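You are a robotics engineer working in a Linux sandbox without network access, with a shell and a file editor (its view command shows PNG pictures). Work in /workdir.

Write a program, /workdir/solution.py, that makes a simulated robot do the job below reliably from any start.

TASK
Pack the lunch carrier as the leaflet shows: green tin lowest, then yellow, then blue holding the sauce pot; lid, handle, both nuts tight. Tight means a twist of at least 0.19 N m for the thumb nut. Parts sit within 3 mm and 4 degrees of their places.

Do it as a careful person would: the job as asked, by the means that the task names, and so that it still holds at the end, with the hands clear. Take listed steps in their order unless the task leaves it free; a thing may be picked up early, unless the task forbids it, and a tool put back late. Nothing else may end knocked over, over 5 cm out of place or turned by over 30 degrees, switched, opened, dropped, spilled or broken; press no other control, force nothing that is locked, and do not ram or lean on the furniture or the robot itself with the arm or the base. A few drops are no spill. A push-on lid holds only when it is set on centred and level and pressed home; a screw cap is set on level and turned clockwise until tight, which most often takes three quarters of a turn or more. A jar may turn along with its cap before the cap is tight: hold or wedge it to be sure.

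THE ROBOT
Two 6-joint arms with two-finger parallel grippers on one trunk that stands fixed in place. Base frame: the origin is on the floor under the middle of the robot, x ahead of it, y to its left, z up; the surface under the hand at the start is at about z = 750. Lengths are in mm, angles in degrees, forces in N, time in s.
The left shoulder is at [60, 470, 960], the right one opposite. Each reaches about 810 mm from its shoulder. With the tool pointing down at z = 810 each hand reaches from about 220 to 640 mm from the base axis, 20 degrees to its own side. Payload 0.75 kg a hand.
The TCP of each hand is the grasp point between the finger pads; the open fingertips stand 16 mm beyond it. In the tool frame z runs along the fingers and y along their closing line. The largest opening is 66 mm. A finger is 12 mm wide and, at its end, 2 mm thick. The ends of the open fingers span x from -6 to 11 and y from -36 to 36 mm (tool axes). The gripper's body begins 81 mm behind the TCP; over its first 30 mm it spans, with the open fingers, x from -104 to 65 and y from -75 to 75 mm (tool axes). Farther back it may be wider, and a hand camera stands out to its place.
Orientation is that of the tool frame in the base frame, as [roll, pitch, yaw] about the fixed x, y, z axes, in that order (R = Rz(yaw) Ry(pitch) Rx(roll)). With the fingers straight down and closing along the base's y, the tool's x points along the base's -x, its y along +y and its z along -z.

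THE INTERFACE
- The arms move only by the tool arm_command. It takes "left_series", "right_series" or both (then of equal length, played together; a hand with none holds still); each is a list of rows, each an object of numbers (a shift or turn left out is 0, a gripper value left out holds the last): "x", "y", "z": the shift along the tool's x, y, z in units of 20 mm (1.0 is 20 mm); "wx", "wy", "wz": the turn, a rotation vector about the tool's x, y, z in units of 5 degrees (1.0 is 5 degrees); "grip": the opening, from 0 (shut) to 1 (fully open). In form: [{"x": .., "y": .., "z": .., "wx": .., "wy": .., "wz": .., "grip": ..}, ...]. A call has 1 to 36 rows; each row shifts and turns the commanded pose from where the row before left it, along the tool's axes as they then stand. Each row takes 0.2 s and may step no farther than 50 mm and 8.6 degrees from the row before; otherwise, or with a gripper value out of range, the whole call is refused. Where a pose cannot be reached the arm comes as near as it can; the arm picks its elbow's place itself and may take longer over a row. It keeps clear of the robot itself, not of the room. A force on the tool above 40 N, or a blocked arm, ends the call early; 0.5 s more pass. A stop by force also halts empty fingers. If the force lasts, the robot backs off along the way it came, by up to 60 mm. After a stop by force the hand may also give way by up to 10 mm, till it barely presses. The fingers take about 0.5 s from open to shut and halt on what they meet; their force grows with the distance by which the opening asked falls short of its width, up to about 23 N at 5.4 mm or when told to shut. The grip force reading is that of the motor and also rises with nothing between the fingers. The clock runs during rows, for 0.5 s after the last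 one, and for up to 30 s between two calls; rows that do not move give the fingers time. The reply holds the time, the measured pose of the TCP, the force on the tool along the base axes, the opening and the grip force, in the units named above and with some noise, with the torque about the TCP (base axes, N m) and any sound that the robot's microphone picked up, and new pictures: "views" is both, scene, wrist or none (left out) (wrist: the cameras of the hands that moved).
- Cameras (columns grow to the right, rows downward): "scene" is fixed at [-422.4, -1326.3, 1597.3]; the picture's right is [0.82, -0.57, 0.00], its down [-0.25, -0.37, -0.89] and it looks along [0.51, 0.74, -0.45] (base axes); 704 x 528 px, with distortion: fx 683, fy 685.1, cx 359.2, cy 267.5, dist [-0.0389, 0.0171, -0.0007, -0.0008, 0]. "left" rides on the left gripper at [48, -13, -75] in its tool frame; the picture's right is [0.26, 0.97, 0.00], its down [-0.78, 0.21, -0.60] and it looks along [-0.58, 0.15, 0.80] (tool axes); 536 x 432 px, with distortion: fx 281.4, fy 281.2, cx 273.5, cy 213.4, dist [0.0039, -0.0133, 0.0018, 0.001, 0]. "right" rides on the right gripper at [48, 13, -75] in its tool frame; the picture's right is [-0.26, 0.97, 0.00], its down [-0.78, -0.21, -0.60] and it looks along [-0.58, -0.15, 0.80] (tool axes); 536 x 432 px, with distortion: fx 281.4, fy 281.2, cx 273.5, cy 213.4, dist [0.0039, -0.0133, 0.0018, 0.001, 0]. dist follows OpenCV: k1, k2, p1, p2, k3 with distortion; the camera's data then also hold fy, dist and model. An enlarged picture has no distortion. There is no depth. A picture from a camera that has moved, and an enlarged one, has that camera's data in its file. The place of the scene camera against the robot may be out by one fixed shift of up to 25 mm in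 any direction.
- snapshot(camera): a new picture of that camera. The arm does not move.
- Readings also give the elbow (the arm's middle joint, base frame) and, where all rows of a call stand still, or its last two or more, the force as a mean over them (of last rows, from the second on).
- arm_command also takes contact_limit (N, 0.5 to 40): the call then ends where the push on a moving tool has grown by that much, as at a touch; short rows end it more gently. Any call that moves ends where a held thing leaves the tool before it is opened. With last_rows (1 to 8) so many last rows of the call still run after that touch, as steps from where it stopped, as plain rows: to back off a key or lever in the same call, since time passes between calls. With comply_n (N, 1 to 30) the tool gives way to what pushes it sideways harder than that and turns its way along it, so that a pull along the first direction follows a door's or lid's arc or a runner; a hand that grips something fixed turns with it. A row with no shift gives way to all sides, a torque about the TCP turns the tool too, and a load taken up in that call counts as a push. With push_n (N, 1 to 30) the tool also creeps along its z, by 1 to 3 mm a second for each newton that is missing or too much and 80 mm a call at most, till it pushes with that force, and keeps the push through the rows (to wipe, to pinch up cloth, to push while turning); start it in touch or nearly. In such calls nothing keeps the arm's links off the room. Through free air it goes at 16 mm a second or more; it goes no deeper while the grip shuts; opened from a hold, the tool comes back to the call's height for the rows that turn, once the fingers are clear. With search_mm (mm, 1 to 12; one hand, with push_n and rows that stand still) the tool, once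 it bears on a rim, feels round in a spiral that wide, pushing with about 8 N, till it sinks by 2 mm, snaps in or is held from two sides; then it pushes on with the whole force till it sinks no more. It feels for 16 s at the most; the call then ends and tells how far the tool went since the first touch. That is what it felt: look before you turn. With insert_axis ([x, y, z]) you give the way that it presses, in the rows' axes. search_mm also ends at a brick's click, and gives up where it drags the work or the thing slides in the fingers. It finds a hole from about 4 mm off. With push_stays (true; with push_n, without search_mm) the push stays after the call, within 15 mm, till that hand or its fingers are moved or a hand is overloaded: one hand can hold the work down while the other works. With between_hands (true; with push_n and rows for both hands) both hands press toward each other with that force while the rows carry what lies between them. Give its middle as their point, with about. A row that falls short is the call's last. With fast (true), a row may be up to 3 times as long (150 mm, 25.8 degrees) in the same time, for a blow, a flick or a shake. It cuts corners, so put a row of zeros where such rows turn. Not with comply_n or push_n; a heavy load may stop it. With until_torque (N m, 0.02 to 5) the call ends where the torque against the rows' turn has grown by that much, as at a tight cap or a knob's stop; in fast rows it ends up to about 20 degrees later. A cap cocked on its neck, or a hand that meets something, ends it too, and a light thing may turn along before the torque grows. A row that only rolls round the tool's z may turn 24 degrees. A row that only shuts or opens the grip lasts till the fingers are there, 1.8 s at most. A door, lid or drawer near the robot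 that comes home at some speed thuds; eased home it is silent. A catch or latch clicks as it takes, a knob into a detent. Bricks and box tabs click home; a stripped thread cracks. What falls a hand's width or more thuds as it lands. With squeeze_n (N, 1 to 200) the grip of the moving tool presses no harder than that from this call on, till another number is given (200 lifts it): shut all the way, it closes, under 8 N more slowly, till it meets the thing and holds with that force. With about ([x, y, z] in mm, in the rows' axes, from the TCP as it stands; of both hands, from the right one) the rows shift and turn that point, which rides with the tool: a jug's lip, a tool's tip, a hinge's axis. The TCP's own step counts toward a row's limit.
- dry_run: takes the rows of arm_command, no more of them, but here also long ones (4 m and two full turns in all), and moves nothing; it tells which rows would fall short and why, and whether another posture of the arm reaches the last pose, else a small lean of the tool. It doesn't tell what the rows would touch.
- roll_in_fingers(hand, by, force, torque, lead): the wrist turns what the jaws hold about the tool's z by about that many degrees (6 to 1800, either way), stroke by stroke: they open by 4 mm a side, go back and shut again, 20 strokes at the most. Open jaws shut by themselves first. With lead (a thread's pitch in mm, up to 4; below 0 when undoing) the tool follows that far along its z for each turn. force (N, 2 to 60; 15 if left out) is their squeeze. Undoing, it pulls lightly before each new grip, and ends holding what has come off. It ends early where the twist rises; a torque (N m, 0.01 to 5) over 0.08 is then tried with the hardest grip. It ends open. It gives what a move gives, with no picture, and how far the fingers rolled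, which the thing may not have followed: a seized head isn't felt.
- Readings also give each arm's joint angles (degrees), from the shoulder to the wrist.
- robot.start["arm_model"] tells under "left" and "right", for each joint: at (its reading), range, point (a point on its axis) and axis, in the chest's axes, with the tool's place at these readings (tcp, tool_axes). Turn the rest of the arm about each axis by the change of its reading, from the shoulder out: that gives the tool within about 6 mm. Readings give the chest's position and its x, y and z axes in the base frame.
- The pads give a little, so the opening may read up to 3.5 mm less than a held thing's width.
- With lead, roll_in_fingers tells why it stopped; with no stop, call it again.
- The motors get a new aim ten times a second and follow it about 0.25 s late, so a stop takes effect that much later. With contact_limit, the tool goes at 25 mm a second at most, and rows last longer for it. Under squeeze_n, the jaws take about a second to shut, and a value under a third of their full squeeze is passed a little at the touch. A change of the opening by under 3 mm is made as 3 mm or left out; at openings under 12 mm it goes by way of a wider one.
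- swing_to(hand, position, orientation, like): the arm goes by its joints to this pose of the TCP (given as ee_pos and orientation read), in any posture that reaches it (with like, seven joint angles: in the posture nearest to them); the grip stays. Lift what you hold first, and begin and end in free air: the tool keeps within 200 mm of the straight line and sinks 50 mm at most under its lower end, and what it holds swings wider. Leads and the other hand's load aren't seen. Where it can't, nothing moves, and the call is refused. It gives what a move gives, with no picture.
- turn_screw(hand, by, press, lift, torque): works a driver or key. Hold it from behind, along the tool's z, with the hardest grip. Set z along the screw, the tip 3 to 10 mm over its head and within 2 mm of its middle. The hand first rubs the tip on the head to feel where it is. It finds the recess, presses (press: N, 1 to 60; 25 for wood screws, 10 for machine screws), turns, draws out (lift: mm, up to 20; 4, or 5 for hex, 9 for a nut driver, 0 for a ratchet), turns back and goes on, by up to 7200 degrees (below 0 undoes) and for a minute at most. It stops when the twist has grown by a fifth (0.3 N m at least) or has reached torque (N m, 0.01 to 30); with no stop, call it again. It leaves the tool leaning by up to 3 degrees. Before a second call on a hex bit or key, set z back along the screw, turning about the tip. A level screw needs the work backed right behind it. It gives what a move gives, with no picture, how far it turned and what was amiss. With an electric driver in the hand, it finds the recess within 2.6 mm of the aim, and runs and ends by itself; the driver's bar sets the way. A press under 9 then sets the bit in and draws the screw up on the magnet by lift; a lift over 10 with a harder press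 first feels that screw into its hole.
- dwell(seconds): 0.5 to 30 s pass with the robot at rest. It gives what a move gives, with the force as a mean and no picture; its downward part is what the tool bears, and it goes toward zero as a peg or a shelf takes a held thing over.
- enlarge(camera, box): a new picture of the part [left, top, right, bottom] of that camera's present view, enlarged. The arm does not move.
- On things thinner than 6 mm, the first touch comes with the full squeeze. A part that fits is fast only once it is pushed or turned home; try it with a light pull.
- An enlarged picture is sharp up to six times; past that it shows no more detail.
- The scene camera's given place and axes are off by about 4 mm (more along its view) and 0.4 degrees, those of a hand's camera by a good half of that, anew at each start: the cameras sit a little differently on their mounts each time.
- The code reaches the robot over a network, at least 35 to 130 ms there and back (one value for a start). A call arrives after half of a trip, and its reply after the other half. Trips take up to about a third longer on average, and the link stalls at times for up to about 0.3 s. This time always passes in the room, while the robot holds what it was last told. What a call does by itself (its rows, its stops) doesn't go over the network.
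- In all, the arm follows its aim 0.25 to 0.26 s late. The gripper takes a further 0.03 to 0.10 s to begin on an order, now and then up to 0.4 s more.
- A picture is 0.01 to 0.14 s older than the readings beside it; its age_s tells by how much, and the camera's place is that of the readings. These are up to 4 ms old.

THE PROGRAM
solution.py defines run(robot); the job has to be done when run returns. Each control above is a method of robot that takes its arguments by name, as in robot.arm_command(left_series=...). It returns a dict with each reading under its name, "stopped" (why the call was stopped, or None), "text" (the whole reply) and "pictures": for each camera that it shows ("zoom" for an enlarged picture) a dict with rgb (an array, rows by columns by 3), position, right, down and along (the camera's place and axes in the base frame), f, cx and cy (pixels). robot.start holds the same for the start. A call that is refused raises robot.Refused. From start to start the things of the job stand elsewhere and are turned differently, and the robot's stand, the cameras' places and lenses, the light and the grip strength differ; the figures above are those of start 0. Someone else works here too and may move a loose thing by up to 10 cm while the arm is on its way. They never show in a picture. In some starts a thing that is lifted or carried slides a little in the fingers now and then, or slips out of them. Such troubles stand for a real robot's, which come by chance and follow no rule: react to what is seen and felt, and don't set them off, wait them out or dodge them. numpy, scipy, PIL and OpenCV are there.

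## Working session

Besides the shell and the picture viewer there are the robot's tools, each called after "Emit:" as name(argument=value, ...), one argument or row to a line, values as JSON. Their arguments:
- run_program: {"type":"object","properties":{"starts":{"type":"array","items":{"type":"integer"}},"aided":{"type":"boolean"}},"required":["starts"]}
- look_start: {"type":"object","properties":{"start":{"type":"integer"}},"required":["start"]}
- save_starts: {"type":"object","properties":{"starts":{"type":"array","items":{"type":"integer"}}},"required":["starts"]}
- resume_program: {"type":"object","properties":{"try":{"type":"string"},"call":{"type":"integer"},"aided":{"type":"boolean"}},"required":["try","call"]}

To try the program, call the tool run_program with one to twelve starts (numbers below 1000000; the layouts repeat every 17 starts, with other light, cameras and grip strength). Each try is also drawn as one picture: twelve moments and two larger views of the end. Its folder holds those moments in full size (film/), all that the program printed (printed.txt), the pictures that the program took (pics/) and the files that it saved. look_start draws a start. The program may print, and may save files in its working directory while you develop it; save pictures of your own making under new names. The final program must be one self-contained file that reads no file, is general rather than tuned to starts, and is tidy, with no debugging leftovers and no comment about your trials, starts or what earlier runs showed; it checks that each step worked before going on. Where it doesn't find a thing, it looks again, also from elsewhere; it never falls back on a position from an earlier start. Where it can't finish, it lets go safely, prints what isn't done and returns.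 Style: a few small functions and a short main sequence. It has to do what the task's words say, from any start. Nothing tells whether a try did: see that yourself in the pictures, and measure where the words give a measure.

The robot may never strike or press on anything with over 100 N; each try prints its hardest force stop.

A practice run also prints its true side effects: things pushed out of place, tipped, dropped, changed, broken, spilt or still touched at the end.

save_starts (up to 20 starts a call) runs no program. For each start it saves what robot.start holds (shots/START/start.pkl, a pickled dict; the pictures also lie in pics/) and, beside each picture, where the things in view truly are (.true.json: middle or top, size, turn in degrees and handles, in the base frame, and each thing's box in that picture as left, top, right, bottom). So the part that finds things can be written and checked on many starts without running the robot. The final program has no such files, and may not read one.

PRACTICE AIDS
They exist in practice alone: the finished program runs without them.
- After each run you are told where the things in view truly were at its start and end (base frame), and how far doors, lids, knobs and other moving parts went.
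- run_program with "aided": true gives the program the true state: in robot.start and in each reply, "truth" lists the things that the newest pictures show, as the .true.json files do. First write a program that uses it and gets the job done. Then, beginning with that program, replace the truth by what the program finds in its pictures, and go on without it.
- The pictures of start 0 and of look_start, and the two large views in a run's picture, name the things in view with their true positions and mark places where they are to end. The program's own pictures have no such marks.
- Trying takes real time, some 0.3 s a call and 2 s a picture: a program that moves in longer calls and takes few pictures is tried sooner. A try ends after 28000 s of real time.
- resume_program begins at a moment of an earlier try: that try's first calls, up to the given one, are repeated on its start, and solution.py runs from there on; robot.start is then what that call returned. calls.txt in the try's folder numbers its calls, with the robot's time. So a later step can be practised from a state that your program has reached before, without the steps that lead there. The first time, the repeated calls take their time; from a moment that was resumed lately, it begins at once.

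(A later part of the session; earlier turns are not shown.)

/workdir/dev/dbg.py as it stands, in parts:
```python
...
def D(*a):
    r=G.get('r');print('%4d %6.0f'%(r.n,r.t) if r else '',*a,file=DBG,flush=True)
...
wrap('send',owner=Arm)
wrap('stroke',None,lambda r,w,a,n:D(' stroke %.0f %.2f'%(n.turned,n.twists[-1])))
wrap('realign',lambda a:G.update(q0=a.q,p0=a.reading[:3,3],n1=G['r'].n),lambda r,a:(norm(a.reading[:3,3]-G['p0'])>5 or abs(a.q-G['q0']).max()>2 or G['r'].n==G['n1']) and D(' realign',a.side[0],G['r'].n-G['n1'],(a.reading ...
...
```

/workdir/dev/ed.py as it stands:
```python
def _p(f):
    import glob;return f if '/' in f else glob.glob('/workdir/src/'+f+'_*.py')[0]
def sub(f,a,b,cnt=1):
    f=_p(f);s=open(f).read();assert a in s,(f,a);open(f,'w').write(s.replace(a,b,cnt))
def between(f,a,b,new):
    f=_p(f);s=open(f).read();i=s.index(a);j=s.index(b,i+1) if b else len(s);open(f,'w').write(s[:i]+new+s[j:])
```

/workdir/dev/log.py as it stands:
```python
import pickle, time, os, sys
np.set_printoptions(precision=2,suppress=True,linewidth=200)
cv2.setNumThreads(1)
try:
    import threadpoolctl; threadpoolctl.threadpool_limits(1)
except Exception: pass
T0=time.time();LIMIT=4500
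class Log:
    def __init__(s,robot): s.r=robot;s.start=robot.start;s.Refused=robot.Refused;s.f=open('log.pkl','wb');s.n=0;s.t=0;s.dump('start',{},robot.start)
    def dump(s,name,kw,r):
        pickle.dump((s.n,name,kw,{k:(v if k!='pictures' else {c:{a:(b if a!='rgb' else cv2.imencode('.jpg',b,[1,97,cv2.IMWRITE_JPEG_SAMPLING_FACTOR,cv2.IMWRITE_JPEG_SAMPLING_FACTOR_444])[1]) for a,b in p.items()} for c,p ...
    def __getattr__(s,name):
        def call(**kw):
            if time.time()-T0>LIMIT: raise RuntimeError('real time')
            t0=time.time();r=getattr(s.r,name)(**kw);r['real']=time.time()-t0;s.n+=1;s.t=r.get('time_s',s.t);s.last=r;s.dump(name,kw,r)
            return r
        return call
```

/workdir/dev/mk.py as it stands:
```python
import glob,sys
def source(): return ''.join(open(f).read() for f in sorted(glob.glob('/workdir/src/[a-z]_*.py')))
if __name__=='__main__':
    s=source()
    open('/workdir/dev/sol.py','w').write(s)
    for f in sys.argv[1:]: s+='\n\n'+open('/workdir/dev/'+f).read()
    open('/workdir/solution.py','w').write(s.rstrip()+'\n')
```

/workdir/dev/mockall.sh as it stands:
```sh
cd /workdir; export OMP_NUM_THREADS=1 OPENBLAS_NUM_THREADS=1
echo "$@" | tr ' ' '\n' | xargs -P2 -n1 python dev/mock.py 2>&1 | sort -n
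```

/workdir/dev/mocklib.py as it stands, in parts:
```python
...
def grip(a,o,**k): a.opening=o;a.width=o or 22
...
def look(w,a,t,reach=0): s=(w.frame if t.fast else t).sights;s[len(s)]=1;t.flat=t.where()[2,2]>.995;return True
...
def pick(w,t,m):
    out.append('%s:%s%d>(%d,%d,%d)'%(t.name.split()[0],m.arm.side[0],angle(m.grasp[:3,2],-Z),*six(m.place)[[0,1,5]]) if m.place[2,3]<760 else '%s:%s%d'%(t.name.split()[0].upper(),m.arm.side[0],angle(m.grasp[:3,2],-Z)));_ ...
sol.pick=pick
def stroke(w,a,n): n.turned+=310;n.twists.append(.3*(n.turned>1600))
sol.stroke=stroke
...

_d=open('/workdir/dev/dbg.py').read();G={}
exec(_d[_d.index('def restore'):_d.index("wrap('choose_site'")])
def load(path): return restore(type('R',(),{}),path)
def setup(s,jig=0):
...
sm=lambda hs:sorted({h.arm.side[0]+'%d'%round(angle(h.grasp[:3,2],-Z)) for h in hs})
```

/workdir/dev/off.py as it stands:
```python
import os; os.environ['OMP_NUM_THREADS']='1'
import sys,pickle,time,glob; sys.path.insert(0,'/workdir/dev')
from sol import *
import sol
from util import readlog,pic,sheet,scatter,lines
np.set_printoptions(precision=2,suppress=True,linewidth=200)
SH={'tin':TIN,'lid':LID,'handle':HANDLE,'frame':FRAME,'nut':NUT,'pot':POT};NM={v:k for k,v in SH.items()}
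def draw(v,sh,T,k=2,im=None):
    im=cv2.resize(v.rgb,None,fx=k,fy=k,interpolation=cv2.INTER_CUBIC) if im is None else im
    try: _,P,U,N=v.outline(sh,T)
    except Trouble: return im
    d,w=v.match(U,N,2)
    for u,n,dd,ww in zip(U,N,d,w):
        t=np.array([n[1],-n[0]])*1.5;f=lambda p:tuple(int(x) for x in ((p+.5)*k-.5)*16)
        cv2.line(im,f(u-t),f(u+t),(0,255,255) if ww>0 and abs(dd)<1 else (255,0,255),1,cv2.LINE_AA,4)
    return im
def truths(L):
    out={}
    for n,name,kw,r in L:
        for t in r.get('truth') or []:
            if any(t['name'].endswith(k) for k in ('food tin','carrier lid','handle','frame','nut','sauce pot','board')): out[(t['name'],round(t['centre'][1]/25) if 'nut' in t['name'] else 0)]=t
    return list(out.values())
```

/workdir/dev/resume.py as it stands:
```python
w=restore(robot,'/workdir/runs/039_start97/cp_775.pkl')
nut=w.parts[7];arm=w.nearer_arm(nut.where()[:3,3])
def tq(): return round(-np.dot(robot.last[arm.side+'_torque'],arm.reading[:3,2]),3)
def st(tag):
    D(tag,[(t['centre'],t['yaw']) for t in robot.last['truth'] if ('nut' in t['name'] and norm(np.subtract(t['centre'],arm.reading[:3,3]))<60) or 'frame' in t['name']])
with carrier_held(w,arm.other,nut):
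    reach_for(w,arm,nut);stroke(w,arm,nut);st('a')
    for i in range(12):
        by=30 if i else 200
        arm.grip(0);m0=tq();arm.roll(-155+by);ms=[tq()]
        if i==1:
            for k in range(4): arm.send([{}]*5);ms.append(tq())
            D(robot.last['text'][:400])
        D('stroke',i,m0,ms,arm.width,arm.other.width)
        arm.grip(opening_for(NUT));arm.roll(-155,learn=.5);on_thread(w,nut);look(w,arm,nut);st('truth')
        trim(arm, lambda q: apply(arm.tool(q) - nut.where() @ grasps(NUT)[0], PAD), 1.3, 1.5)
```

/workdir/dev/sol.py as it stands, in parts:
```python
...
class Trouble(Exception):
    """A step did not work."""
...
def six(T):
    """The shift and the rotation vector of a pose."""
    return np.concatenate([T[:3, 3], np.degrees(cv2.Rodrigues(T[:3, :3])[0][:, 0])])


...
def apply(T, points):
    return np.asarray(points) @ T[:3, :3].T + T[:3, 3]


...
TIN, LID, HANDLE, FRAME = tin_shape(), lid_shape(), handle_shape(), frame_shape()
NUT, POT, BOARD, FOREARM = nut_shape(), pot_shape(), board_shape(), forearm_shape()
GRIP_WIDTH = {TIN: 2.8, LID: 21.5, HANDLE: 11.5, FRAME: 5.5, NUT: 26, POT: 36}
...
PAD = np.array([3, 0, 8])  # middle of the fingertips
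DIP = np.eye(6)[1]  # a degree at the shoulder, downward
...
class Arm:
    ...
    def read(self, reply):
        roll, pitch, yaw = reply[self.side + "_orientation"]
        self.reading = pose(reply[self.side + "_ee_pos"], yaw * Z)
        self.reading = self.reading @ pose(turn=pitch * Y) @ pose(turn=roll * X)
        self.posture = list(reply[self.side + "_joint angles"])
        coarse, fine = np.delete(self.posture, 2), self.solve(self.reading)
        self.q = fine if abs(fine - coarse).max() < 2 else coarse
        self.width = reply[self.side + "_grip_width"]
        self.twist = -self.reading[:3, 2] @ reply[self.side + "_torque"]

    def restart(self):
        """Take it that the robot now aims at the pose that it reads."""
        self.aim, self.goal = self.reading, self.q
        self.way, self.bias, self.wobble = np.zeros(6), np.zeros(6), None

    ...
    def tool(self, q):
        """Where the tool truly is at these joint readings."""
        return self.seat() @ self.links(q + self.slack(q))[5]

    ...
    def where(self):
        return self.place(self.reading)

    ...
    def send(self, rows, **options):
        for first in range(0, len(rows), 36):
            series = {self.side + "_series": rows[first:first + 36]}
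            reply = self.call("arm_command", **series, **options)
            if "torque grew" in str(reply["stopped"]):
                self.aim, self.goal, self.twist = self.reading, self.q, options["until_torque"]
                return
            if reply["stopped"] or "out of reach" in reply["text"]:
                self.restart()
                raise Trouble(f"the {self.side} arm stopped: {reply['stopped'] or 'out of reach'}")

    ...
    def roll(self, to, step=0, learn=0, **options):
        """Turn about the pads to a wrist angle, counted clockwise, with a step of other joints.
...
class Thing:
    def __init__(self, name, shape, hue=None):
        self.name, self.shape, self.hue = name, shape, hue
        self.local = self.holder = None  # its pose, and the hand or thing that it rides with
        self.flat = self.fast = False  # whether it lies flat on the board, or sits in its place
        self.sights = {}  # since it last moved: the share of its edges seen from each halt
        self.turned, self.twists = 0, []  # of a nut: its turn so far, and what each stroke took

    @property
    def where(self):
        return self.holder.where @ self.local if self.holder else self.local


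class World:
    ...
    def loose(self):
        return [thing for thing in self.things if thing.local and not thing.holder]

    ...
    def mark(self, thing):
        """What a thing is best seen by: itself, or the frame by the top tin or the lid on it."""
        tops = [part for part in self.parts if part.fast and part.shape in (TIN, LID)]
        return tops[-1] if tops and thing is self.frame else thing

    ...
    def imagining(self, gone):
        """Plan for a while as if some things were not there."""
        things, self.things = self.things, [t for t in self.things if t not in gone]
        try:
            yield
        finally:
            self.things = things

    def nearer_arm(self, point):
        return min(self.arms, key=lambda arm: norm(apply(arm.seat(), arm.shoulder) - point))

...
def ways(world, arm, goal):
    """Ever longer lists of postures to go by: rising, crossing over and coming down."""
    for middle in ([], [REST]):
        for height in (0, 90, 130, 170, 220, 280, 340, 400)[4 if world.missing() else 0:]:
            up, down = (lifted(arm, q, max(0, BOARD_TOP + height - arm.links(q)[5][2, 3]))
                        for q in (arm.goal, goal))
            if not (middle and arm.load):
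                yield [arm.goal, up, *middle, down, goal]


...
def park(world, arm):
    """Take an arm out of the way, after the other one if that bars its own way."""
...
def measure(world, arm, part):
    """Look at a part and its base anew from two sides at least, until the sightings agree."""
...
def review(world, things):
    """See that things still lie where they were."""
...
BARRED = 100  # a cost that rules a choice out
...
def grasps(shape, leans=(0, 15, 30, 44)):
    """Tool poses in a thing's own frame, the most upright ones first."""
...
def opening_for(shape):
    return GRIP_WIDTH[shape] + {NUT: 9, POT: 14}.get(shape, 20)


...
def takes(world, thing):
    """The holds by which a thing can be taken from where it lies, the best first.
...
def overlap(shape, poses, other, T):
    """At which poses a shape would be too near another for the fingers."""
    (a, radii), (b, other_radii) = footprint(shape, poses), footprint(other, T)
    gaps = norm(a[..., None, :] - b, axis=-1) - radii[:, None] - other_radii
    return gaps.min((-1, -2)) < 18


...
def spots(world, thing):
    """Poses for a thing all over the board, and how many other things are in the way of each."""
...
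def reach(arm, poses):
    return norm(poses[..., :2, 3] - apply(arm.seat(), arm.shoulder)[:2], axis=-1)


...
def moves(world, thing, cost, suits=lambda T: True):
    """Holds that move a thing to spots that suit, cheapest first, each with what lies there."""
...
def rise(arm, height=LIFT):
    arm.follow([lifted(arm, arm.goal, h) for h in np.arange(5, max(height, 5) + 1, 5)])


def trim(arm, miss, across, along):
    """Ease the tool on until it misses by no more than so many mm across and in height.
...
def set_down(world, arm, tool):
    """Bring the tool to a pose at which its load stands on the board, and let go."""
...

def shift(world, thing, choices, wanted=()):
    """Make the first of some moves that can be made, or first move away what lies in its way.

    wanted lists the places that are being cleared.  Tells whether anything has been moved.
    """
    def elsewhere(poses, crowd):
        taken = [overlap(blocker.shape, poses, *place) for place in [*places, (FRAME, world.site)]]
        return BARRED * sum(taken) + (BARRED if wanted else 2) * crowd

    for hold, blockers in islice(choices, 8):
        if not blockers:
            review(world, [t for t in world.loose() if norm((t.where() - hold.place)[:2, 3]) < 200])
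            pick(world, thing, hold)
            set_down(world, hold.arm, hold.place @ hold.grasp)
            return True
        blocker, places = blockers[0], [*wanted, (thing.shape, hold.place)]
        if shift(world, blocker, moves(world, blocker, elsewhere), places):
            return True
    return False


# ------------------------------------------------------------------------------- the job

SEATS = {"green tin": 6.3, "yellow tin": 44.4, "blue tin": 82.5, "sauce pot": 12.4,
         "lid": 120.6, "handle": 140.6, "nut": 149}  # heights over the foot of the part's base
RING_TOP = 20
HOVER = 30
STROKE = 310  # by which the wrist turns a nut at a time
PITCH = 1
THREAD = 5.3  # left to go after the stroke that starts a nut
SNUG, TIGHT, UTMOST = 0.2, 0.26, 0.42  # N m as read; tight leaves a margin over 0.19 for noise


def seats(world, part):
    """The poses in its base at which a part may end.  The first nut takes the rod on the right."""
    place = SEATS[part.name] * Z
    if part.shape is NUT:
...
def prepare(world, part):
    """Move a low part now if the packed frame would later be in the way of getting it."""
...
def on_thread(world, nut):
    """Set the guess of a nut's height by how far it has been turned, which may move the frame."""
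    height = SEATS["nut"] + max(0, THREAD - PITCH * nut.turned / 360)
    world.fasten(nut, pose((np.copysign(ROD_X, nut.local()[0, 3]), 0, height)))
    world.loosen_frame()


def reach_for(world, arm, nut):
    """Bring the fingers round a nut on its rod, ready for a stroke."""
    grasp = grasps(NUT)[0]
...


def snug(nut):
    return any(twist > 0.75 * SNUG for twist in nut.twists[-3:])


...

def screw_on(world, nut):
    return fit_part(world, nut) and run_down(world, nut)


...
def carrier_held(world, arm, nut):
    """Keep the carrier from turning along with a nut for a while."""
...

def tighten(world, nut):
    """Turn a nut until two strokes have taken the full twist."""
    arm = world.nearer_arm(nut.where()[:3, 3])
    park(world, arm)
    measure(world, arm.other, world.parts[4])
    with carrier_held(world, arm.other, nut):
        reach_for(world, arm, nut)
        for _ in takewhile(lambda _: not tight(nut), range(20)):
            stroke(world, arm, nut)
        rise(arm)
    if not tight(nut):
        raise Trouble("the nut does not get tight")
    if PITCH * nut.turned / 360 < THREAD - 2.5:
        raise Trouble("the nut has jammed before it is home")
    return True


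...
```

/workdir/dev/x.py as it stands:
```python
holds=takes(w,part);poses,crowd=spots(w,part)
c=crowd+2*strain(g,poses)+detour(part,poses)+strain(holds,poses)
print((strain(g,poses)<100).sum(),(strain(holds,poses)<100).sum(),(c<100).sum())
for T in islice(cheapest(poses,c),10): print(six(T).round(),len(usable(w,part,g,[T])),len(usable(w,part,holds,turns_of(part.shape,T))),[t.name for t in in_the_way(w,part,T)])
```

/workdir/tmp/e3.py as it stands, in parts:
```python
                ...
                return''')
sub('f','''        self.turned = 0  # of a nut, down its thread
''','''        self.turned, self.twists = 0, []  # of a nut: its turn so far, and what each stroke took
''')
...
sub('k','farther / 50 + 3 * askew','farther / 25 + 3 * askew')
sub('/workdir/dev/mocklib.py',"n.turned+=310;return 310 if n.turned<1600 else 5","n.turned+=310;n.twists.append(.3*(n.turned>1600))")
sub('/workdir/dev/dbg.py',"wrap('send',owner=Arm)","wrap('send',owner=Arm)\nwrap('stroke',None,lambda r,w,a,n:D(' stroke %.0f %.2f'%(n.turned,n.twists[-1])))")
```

```bash
cd /workdir && rm -rf src_043 && cp -r src src_043 && cat > tmp/e6.py <<'EOF'
import sys; sys.path.insert(0,'dev')
from ed import *
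sub('d','''        self.twist = -self.reading[:3, 2] @ reply[self.side + "_torque"]
''','')
sub('d','''                self.aim, self.goal, self.twist = self.reading, self.q, options["until_torque"]
''','''                self.aim, self.goal = self.reading, self.q
''')
sub('f','''        self.turned, self.twists = 0, []  # of a nut: its turn so far, and what each stroke took
''','''        self.turned = 0  # of a nut, down its thread
''')
sub('f','(0, 90, 130, 170, 220, 280, 340, 400)[4 if','(0, 90, 130, 150, 175, 220, 280, 340, 400)[5 if')
sub('k','''SNUG, TIGHT, UTMOST = 0.2, 0.26, 0.42  # N m as read; tight leaves a margin over 0.19 for noise
''','''TIGHT, UTMOST = 0.21, 0.4  # twists in N m
''')
between('k','def snug(','def screw_on(','''def stroke(world, arm, nut, turn, twist):
    """Turn a nut on and wind back; tells whether the turn was cut short by that much twist."""
    lead = DIP * np.degrees(PITCH * turn / 360 / reach(arm, nut.where()))
    arm.grip(0)
    if abs(arm.width + 1.5 - GRIP_WIDTH[NUT]) > 2.5:
        raise Trouble("the fingers have missed the nut")
    arm.roll(turn - STROKE / 2, lead, until_torque=twist)
    turned = arm.sign * arm.goal[5] + STROKE / 2
    nut.turned += turned
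    arm.grip(opening_for(NUT))
    arm.roll(-STROKE / 2, learn=0.5)
    on_thread(world, nut)
    look(world, arm, nut)
    trim(arm, lambda q: apply(arm.tool(q) - nut.where() @ grasps(NUT)[0], PAD), 1.3, 1.5)
    return turned < turn - 0.5


def run_down(world, nut):
    """Turn a nut nearly home.  Tight too early, it would lever up the other end of the lid."""
    arm = world.nearer_arm(nut.where()[:3, 3])
    park(world, arm.other)
    reach_for(world, arm, nut)
    while PITCH * nut.turned / 360 < THREAD - 1.4:
        if stroke(world, arm, nut, STROKE, TIGHT):
            break
    rise(arm)
    look(world, arm, world.mark(world.frame), 25)
    return True


''')
between('k','def tighten(','    if PITCH * nut.turned / 360 < THREAD - 2.5','''def nip_up(world, arm, nut):
    """Turn a snug nut on, as the twist is felt only roughly; tells whether it is tight then.

    The strokes are short, since a nut rolls out of fingers that slip on it for long.
    """
    return any(stroke(world, arm, nut, 30, twist) for twist in [UTMOST] * 4 + [TIGHT])


def tighten(world, nut):
    arm = world.nearer_arm(nut.where()[:3, 3])
    park(world, arm)
    measure(world, arm.other, world.parts[4])
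    with carrier_held(world, arm.other, nut):
        reach_for(world, arm, nut)
        tight = any(stroke(world, arm, nut, STROKE, TIGHT) and nip_up(world, arm, nut)
                    for _ in range(6))
        rise(arm)
    if not tight:
        raise Trouble("the nut does not get tight")
''')
between('j','def shift(',None,'''def shift(world, thing, choices, wanted=()):
    """Make the first of some moves that can be made, or first move away what lies in its way.

    wanted lists the places that are being cleared.  Tells whether anything has been moved.
    """
    for hold, blockers in islice(choices, 8):
        if not blockers:
            review(world, [t for t in world.loose() if norm((t.where() - hold.place)[:2, 3]) < 200])
            pick(world, thing, hold)
            set_down(world, hold.arm, hold.place @ hold.grasp)
            return True
        if clear_away(world, blockers[0], [*wanted, (thing.shape, hold.place)]):
            return True
    return not (wanted or takes(world, thing)) and make_room(world, thing)


def clear_away(world, thing, places):
    """Move a thing off some places (shape and pose); tells whether anything has been moved."""
    def cost(poses, crowd):
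        taken = [overlap(thing.shape, poses, *place) for place in [*places, (FRAME, world.site)]]
        return BARRED * sum(taken) + (BARRED if places[1:] else 2) * crowd

    return shift(world, thing, moves(world, thing, cost), places)


def make_room(world, thing):
    """Move away a part that keeps the fingers from a thing; tells whether anything has moved."""
    for other in world.parts:
        with world.imagining([other]):
            hinders = other in world.parts and not other.holder and takes(world, thing)
        if hinders and clear_away(world, other, [(TIN, thing.where()), (NUT, other.where())]):
            return True
    return False


''')
sub('j','hinders = other in world.parts and not other.holder and takes','hinders = not other.holder and takes')
sub('/workdir/dev/mocklib.py',"def stroke(w,a,n): n.turned+=310;n.twists.append(.3*(n.turned>1600))","def stroke(w,a,n,turn,tw): n.turned+=turn;return n.turned>1900")
sub('/workdir/dev/dbg.py',"lambda r,w,a,n:D(' stroke %.0f %.2f'%(n.turned,n.twists[-1]))","lambda r,w,a,n,t,tw:D(' stroke %.0f %.2f%s'%(n.turned,tw,'*' if r else ''))")
EOF
python tmp/e6.py; python dev/mk.py; cat > tmp/x102c.py <<'EOF'
import sys; sys.path.insert(0,'/workdir/dev')
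from mocklib import *
w=load('runs/043_start102/cp_122.pkl');t0=time.time()
try:
    for part in w.parts[3:]:
        for k in range(8):
            if prepare(w,part): break
    for part in w.parts:
        for k in range(8):
            if (screw_on if part.shape is NUT else fit_part)(w,part): break
    for n in w.parts[:5:-1]: tighten(w,n)
finally: print(out,time.time()-t0)
EOF
python tmp/x102c.py
```

```text
['frame:r15>(422,-7,89)', 'GREEN:l15', 'YELLOW:r0', 'BLUE:l15', 'SAUCE:l15', 'LID:r0', 'HANDLE:r30', 'NUT:r0', 'nut:r30>(499,-200,0)', 'nut:r0>(404,-166,0)'] 76.35913467407227Traceback (most recent call last):
  File "/workdir/tmp/x102c.py", line 10, in <module>
    if (screw_on if part.shape is NUT else fit_part)(w,part): break
       ~~~~~~~~~~~~~~~~~~~~~~~~~~~~~~~~~~~~~~~~~~~~~^^^^^^^^
  File "/workdir/dev/sol.py", line 1864, in screw_on
    return fit_part(world, nut) and run_down(world, nut)
           ~~~~~~~~^^^^^^^^^^^^
  File "/workdir/dev/sol.py", line 1804, in fit_part
    raise Trouble(f"no way to bring the {part.name} to the frame")
sol.Trouble: no way to bring the nut to the frame
```

```bash
cd /workdir && cat > tmp/x102d.py <<'EOF'
import sys; sys.path.insert(0,'/workdir/dev')
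from mocklib import *
for cp in (82,122):
    w=load(f'runs/043_start102/cp_{cp}.pkl');p=w.parts[7]
    print(cp,sm(takes(w,p)))
    for k in (1,2):
      for c in combinations(w.things[:8],k):
        with w.imagining(c):
            t=takes(w,p)
        if t: print([x.name for x in c],sm(t),len(t))
w=setup(0);p=w.parts[7];print(six(p.where()),sm(takes(w,p)),len(takes(w,p)))
EOF
python tmp/x102d.py | head -30; ls -d runs/*start{0,17,34,51,68,85} | tail -8; grep -E "PICK|SITE" runs/038_start68/dbg.txt | cut -c1-120
```

```text
82 ['r30', 'r44']
['frame'] ['r30', 'r44'] 5
['green tin'] ['r30', 'r44'] 5
['yellow tin'] ['r30', 'r44'] 6
['blue tin'] ['r30', 'r44'] 5
['sauce pot'] ['r30', 'r44'] 5
['lid'] ['r30', 'r44'] 5
['handle'] ['r30', 'r44'] 5
['nut'] ['r30', 'r44'] 5
['frame', 'green tin'] ['r30', 'r44'] 5
['frame', 'yellow tin'] ['r30', 'r44'] 6
['frame', 'blue tin'] ['r30', 'r44'] 5
['frame', 'sauce pot'] ['r30', 'r44'] 5
['frame', 'lid'] ['r30', 'r44'] 5
['frame', 'handle'] ['r30', 'r44'] 5
['frame', 'nut'] ['r30', 'r44'] 5
['green tin', 'yellow tin'] ['r30', 'r44'] 6
['green tin', 'blue tin'] ['r30', 'r44'] 5
['green tin', 'sauce pot'] ['r30', 'r44'] 5
['green tin', 'lid'] ['r30', 'r44'] 5
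['green tin', 'handle'] ['r30', 'r44'] 5
['green tin', 'nut'] ['r30', 'r44'] 5
['yellow tin', 'blue tin'] ['r30', 'r44'] 6
['yellow tin', 'sauce pot'] ['r30', 'r44'] 6
['yellow tin', 'lid'] ['r30', 'r44'] 6
['yellow tin', 'handle'] ['r30', 'r44'] 6
['yellow tin', 'nut'] ['r30', 'r44'] 6
['blue tin', 'sauce pot'] ['r30', 'r44'] 5
['blue tin', 'lid'] ['r30', 'r44'] 5
['blue tin', 'handle'] ['r30', 'r44'] 5
runs/011_start17
runs/035_start51
runs/038_start68
  90    217 SITE [424.  -7. 758.   0.   0.  89.]
  98    236 PICK handle right lean 0 [-3. -0. 44.] -> [ 542. -217.  758.    0.    0.  119.]
 123    293 PICK nut right lean 30 [-1.  0. 19.] -> [401.   9. 758.   0.   0.  29.]
 148    343 PICK nut left lean 0 [ 1.  3. 19.] -> [403. 217. 758.   0.   0.  29.]
 172    386 PICK frame right lean 15 [-68.  -1. 134.] -> [424.  -7. 758.   0.   0.  89.]
 188    418 PICK green tin left lean 15 [ 5. 51. 42.] -> [416.  -8. 765.   1.   2.  92.]
 198    439 PICK green tin left lean 15 [ 5. 51. 42.] -> [416.  -8. 765.   1.   2.  92.]
 249    539 PICK yellow tin right lean 0 [-38.  34.  43.] -> [416.  -8. 802.   0.   0.  95.]
 294    639 PICK blue tin left lean 0 [38. 34. 43.] -> [417.  -8. 841.   0.   0.  95.]
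 341    736 PICK sauce pot left lean 15 [-1.  5. 27.] -> [418.  -9. 854.  -0.   0. -25.]
 378    806 PICK lid right lean 0 [-69.  -0.  22.] -> [417.  -8. 878.   0.  -0.  94.]
 431    910 PICK handle right lean 30 [-7. -0. 41.] -> [417.  -8. 899.   0.   0.  95.]
 475    992 PICK nut right lean 0 [-1. -3. 19.] -> [423. -76. 907.  -0.  -0.  35.]
 522   1110 PICK nut right lean 0 [ 2. -3. 19.] -> [423. -76. 907.  -0.   0. -25.]
 603   1335 PICK nut left lean 0 [-1. -3. 19.] -> [411.  60. 907.   0.   0.  35.]ls: cannot access 'runs/*start0': No such file or directory
ls: cannot access 'runs/*start34': No such file or directory
ls: cannot access 'runs/*start85': No such file or directory
```

```bash
cd /workdir && cat > tmp/x102d.py <<'EOF'
import sys; sys.path.insert(0,'/workdir/dev')
from mocklib import *
w=load(f'runs/043_start102/cp_122.pkl');p=w.parts[7]
print(sm(takes(w,p)))
for c in w.things[:8]:
    with w.imagining([c]): t=takes(w,p)
    print(c.name,sm(t),len(t))
h=w.parts[5];print(sm(takes(w,h)))
places=[(TIN,p.where()),(NUT,h.where())]
poses,crowd=spots(w,h)
taken=sum(overlap(h.shape,poses,*pl) for pl in [*places,(FRAME,w.site)])
print(len(poses),((taken==0)&(crowd==0)).sum(),[six(T).round()[[0,1,5]].tolist() for T in poses[(taken==0)&(crowd==0)][::20]])
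EOF
python tmp/x102d.py | head -30
```

```text
[]
frame [] 0
green tin [] 0
yellow tin ['r30'] 1
blue tin [] 0
sauce pot [] 0
lid [] 0
handle ['r30', 'r44'] 4
nut [] 0
['r0', 'r15', 'r30', 'r33', 'r41', 'r44', 'r51']
8390 34 [[402.0, 281.0, 89.0], [474.0, 248.0, 14.0]]
```

View /workdir/runs/043_start102/film.png

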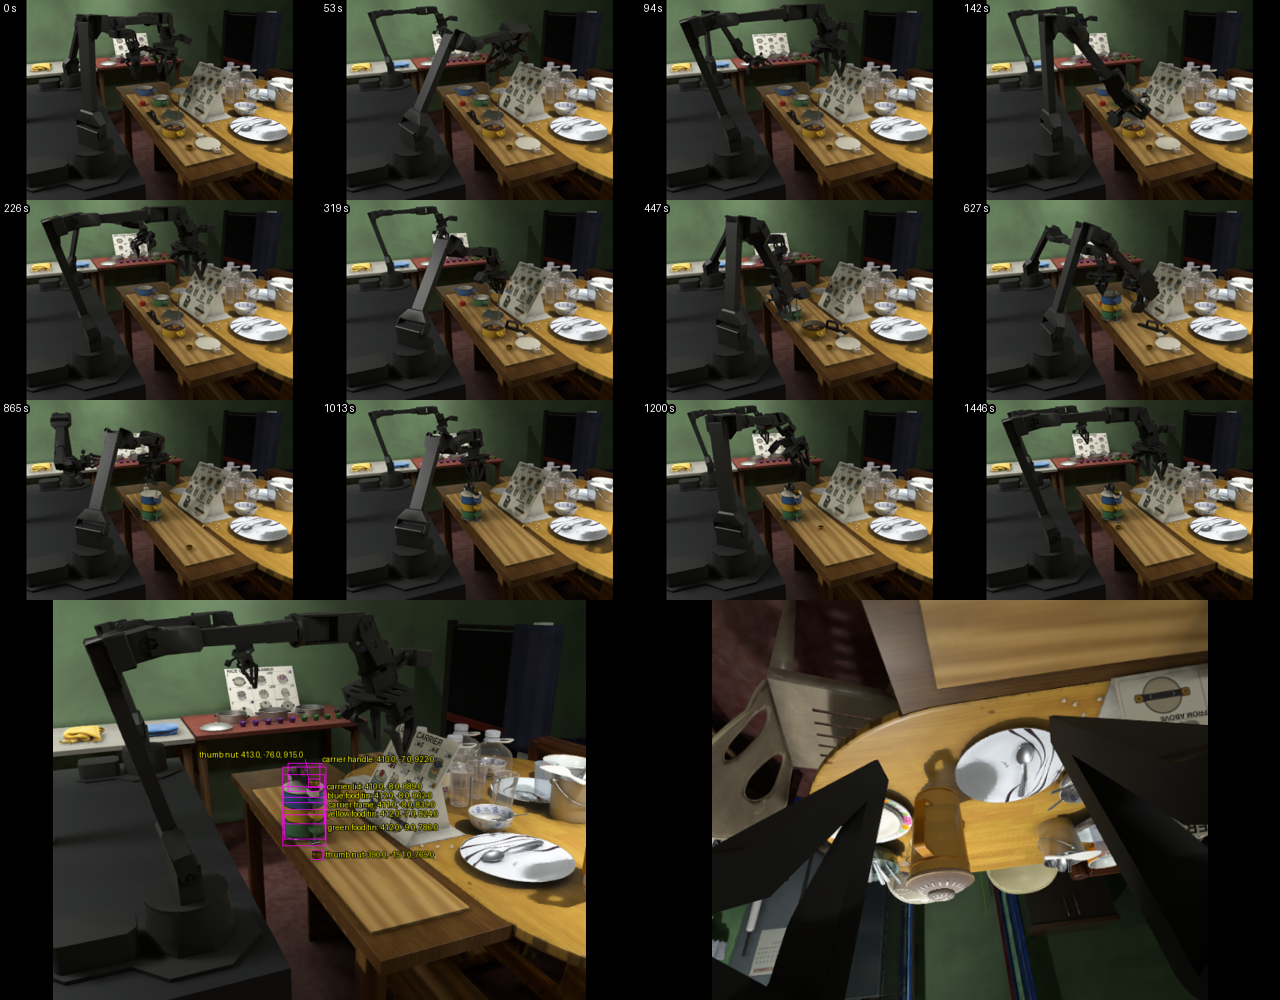

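```bash
cd /workdir && cat > tmp/e7.py <<'EOF'
import sys; sys.path.insert(0,'dev')
from ed import *
between('j','def make_room(',None,'''def make_room(world, thing):
    """Move away one of the parts close round a thing; tells whether anything has been moved."""
    place = TIN, thing.where()
    return any(clear_away(world, part, [place]) for part in world.parts
               if part is not thing and not part.holder and overlap(part.shape, part.where(), *place))


''')
sub('j','''    return any(clear_away(world, part, [place]) for part in world.parts
               if part is not thing and not part.holder and overlap(part.shape, part.where(), *place))
''','''    near = [p for p in world.parts if not p.holder and overlap(p.shape, p.where(), *place)]
    return any(clear_away(world, part, [place]) for part in near if part is not thing)
''')
sub('i','''    """At which poses a shape would be too near another for the fingers."""''','''    """At which poses a shape would be too near another for the fingers.

    A thing that leans needs more room, as it can be taken from few sides only.
    """''')
sub('i','gaps.min((-1, -2)) < 18','gaps.min((-1, -2)) < 18 + 40 * norm(T[:2, 2])')
EOF
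python tmp/e7.py; python dev/mk.py; sed -i 's/cp_122.pkl.)/cp_%s.pkl'"'"'%sys.argv[1])/; s/^try:/try:\n    if w.site is None: choose_site(w)/' tmp/x102c.py; export OMP_NUM_THREADS=1; (python tmp/x102c.py 122 2>&1 | cut -c1-400 | grep -v '^ ' &  python tmp/x102c.py 82 2>&1 | cut -c1-400| grep -v '^ '; wait)
```

```text
['yellow:r0>(483,-231,89)', 'handle:r0>(396,-182,89)', 'handle:r0>(394,-326,89)', 'yellow:r0>(444,-183,89)', 'nut:r30>(398,9,29)', 'nut:l0>(401,217,29)', 'frame:r15>(422,-7,89)', 'GREEN:l15', 'YELLOW:r0', 'BLUE:l15', 'SAUCE:l15', 'LID:r0', 'HANDLE:r30', 'NUT:r0', 'NUT:l0', 'hold:r44', 'hold:l45'] 51.73800277709961
['yellow:r0>(435,-231,89)', 'frame:r15>(422,-7,89)', 'GREEN:l15', 'YELLOW:r0', 'BLUE:l15', 'SAUCE:l15', 'LID:r0', 'HANDLE:r30', 'NUT:r0', 'nut:r30>(499,-200,0)', 'nut:r0>(404,-166,0)'] 91.9810082912445
Traceback (most recent call last):
sol.Trouble: no way to bring the nut to the frame
```

```bash
cd /workdir && cat > tmp/e8.py <<'EOF'
import sys; sys.path.insert(0,'dev')
from ed import *
sub('i','''    """At which poses a shape would be too near another for the fingers.

    A thing that leans needs more room, as it can be taken from few sides only.
    """''','''    """At which poses a shape would be too near another for the fingers."""''')
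sub('i','gaps.min((-1, -2)) < 18 + 40 * norm(T[:2, 2])','gaps.min((-1, -2)) < 18')
sub('j','return not (wanted or takes(world, thing)) and make_room','return not wanted and make_room')
EOF
python tmp/e8.py; python dev/mk.py; export OMP_NUM_THREADS=1; (python tmp/x102c.py 122 2>&1 | cut -c1-400 | grep -v '^ ' | sed 's/^/122 /' &  python tmp/x102c.py 82 2>&1 | cut -c1-400| grep -v '^ '; wait)
```

```text
['handle:r0>(539,-216,119)', 'yellow:r0>(419,-263,89)', 'handle:r0>(483,-199,119)', 'nut:r30>(398,9,29)', 'nut:l0>(401,217,29)', 'frame:r15>(422,-7,89)', 'GREEN:l15', 'YELLOW:r0', 'BLUE:l15', 'SAUCE:l15', 'LID:r0', 'HANDLE:r30', 'NUT:r0', 'NUT:l0', 'hold:r44', 'hold:l45'] 40.44954967498779
122 ['frame:r15>(422,-7,89)', 'GREEN:l15', 'YELLOW:r0', 'BLUE:l15', 'SAUCE:l15', 'LID:r0', 'HANDLE:r30', 'NUT:r0', 'nut:r30>(499,-200,0)', 'nut:r0>(404,-166,0)'] 69.2089409828186
122 Traceback (most recent call last):
122 sol.Trouble: no way to bring the nut to the frame
```

```bash
cd /workdir && cat > tmp/x102e.py <<'EOF'
import sys; sys.path.insert(0,'/workdir/dev')
from mocklib import *
w=load('runs/043_start102/cp_122.pkl');t0=time.time()
_m=sol.moves
def mv(w,t,*a):
    print('moves',t.name,sm(takes(w,t)))
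    for h,b in _m(w,t,*a):
        print('   ',t.name,six(h.place).round()[[0,1,5]],[x.name for x in b]);yield h,b
sol.moves=mv
print(prepare(w,w.parts[7]),out,time.time()-t0)
EOF
python tmp/x102e.py
```

```text
moves nut ['r30', 'r44']
moves nut []
moves nut []
moves nut []
moves handle ['r0', 'r15', 'r30', 'r33', 'r41', 'r44', 'r51']
    handle [ 484. -200.  104.] ['yellow tin']
moves yellow tin ['r0', 'r15', 'r30', 'r44']
    handle [ 476. -200.  119.] ['yellow tin']
moves yellow tin ['r0', 'r15', 'r30', 'r44']
    handle [ 460. -216.  119.] ['yellow tin']
moves yellow tin ['r0', 'r15', 'r30', 'r44']
    handle [ 467. -232.  104.] ['yellow tin']
moves yellow tin ['r0', 'r15', 'r30', 'r44']
    handle [ 468. -184.  104.] ['yellow tin']
moves yellow tin ['r0', 'r15', 'r30', 'r44']
    handle [ 483. -232.   89.] ['yellow tin']
moves yellow tin ['r0', 'r15', 'r30', 'r44']
    handle [ 460. -184.  119.] ['yellow tin']
moves yellow tin ['r0', 'r15', 'r30', 'r44']
    handle [ 452. -216.  134.] ['yellow tin']
moves yellow tin ['r0', 'r15', 'r30', 'r44']
True [] 11.374626636505127
```

```bash
cd /workdir && cat > tmp/e9.py <<'EOF'
import sys; sys.path.insert(0,'dev')
from ed import *
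between('j','def shift(',None,'''def shift(world, thing, choices, wanted=(), depth=2):
    """Make the first of some moves that can be made, or first move away what lies in its way.

    wanted lists the places that are being cleared.  Tells whether anything has been moved.
    """
    for hold, blockers in islice(choices, 8):
        if not blockers:
            review(world, [t for t in world.loose() if norm((t.where() - hold.place)[:2, 3]) < 200])
            pick(world, thing, hold)
            set_down(world, hold.arm, hold.place @ hold.grasp)
            return True
        if clear_away(world, blockers[0], [*wanted, (thing.shape, hold.place)], depth - 1):
            return True
    return not wanted and make_room(world, thing)


def clear_away(world, thing, places, depth):
    """Move a thing off some places (shape and pose).  So many others in a row may make way."""
    def cost(poses, crowd):
        taken = [overlap(thing.shape, poses, *place) for place in [*places, (FRAME, world.site)]]
        return BARRED * sum(taken) + (2 if depth else BARRED) * crowd

    return shift(world, thing, moves(world, thing, cost), places, depth)


def make_room(world, thing):
    """Move away one of the parts that lie close round a thing."""
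    place = TIN, thing.where()
    others = [part for part in world.parts if part is not thing and not part.holder]
    near = [part for part in others if overlap(part.shape, part.where(), *place)]
    return any(clear_away(world, part, [place], depth) for depth in (1, 2) for part in near)


''')
EOF
python tmp/e9.py; python dev/mk.py; export OMP_NUM_THREADS=1; python tmp/x102c.py 122 2>&1 | cut -c1-400 | grep -v '^ ' | sed 's/^/122 /'; (sh dev/mockall.sh 17 18 19 20 21 22 23 24 25 26 27 28 29 30 31 32 33 > tmp/m1.txt 2>&1; JIG=100 sh dev/mockall.sh $(seq 34 67) > tmp/m2.txt 2>&1) > /dev/null 2>&1 &
```

```text
122 ['nut:r0>(441,-407,0)', 'yellow:r0>(418,-295,89)', 'nut:r30>(398,9,29)', 'nut:l0>(401,217,29)', 'frame:r15>(422,-7,89)', 'GREEN:l15', 'YELLOW:r0', 'BLUE:l15', 'SAUCE:l15', 'LID:r0', 'HANDLE:r30', 'NUT:r0', 'NUT:l0', 'hold:r44', 'hold:l45'] 46.66455554962158
```

```bash
cd /workdir && sleep 560; cut -c1-250 tmp/m1.txt | sed 's/>([^)]*)//g'
```

```text
17 14 handle:r0 nut:r15 nut:l0 frame:r15 GREEN:l15 YELLOW:r0 BLUE:l15 SAUCE:l15 LID:r0 HANDLE:r30 NUT:r0 NUT:l0 hold:r44 hold:l45 | 56s
18 14 handle:r0 nut:r0 nut:l15 frame:r15 GREEN:l15 YELLOW:r0 BLUE:l15 SAUCE:l15 LID:r0 HANDLE:r30 NUT:r0 NUT:l0 hold:r44 hold:l45 | 36s
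19 15 handle:l15 nut:r15 nut:l0 frame:l30 GREEN:l15 YELLOW:r0 BLUE:l15 SAUCE:l15 LID:r0 HANDLE:l30 nut:r15 NUT:r0 NUT:l0 hold:r45 hold:l44 | 54s
20 12 frame:l0 GREEN:l0 YELLOW:r0 BLUE:l0 SAUCE:l0 LID:r0 HANDLE:l44 NUT:r0 nut:r0 NUT:l0 hold:r44 hold:l45 | 44s
21 17 handle:r0 handle:r0 yellow:r0 frame:r15 green:l30 GREEN:r30 YELLOW:r0 blue:l30 BLUE:r30 SAUCE:r30 LID:r15 HANDLE:r0 NUT:r0 nut:r15 NUT:r0 hold
22 13 handle:l0 nut:l0 frame:l0 GREEN:l0 YELLOW:r0 BLUE:l0 SAUCE:l0 LID:r0 HANDLE:l0 NUT:r0 NUT:l0 hold:r60 hold:l44 | 52s
23 18 handle:r0 handle:r0 yellow:r0 frame:r30 green:l30 GREEN:r44 YELLOW:r0 blue:l30 BLUE:r15 sauce:r44 SAUCE:r15 LID:r0 HANDLE:r0 NUT:r0 nut:r30
24 13 frame:l15 GREEN:l15 YELLOW:r0 BLUE:l15 sauce:l0 SAUCE:l15 LID:r0 HANDLE:r33 NUT:r0 nut:r30 NUT:l0 hold:r44 hold:l45 | 44s
25 18 handle:l15 nut:r15 nut:r15 green:l0 frame:l30 GREEN:l15 yellow:r30 YELLOW:l15 BLUE:l0 SAUCE:l15 LID:r44 HANDLE:l0 nut:l30 NUT:l0 nut:l30>(543,208,-
26 13 green:l0 frame:r0 GREEN:l0 YELLOW:r0 BLUE:l0 SAUCE:l15 LID:r0 HANDLE:r44 NUT:r0 nut:r15 NUT:l0 hold:r45 hold:l44 | 56s
27 14 handle:l0 yellow:r0 frame:l0 GREEN:l0 YELLOW:r0 BLUE:l0 SAUCE:l15 LID:r0 HANDLE:l15 NUT:r0 nut:l0 NUT:l0 hold:r45 hold:l44 | 46s
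28 14 handle:l0 nut:r0 nut:l15 frame:l0 GREEN:l0 YELLOW:r15 BLUE:l0 SAUCE:l0 LID:r0 HANDLE:l15 NUT:r0 NUT:l0 hold:r59 hold:l45 | 53s
29 15 handle:l0 nut:r30 nut:l0 frame:l15 GREEN:l0 YELLOW:l30 BLUE:l0 SAUCE:l0 LID:r30 HANDLE:l0 nut:l44 NUT:l0 NUT:l0 hold:r45 hold:r60 | 54s
30 14 handle:l0 frame:r0 GREEN:l15 YELLOW:r0 BLUE:l0 sauce:l0 SAUCE:l15 LID:r0 HANDLE:l15 NUT:r0 nut:r30 NUT:l0 hold:r45 hold:l44 | 53s
31 15 handle:l0 nut:r30 nut:r0 nut:l15 frame:l15 GREEN:l0 YELLOW:r15 BLUE:l0 SAUCE:l15 LID:r0 HANDLE:l30 NUT:r0 NUT:l0 hold:r44 hold:l45 | 45s
32 14 handle:r0 green:l0 frame:r0 GREEN:l15 YELLOW:r0 BLUE:l15 SAUCE:l15 LID:r0 HANDLE:r30 NUT:r0 nut:l30 NUT:l0 hold:r44 hold:l45 | 46s
33 16 green:l0 nut:l30 nut:r0 yellow:r0 frame:r15 GREEN:l44 YELLOW:r0 BLUE:l44 sauce:r44 SAUCE:r15 LID:r0 HANDLE:l44 NUT:r0 NUT:r0 hold:l59 hold:l44 | 62s
```

```bash
cd /workdir && for i in $(seq 57); do pgrep -f dev/mock.py >/dev/null || break; sleep 10; done; awk '{printf "%s:%s%s ", $1,$2,(index($0,"!!!")?"!!!":"")}' tmp/m2.txt; echo; grep '!!!' tmp/m2.txt
```

```text
34:14 35:14 36:14 37:11 38:19 39:14 40:17 41:16 42:16 43:13 44:14 45:14 46:15 47:14 48:14 49:13 50:13 51:14 52:14 53:16 54:12 55:18 56:13 57:17 58:16 59:18 60:13 61:14 62:14 63:15 64:14 65:21 66:13 67:13 
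```

```bash
cd /workdir && sed -i 's/LIMIT=4500/LIMIT=5400/' dev/log.py && python dev/mk.py log.py dbg.py
```

```text
(no output)
```

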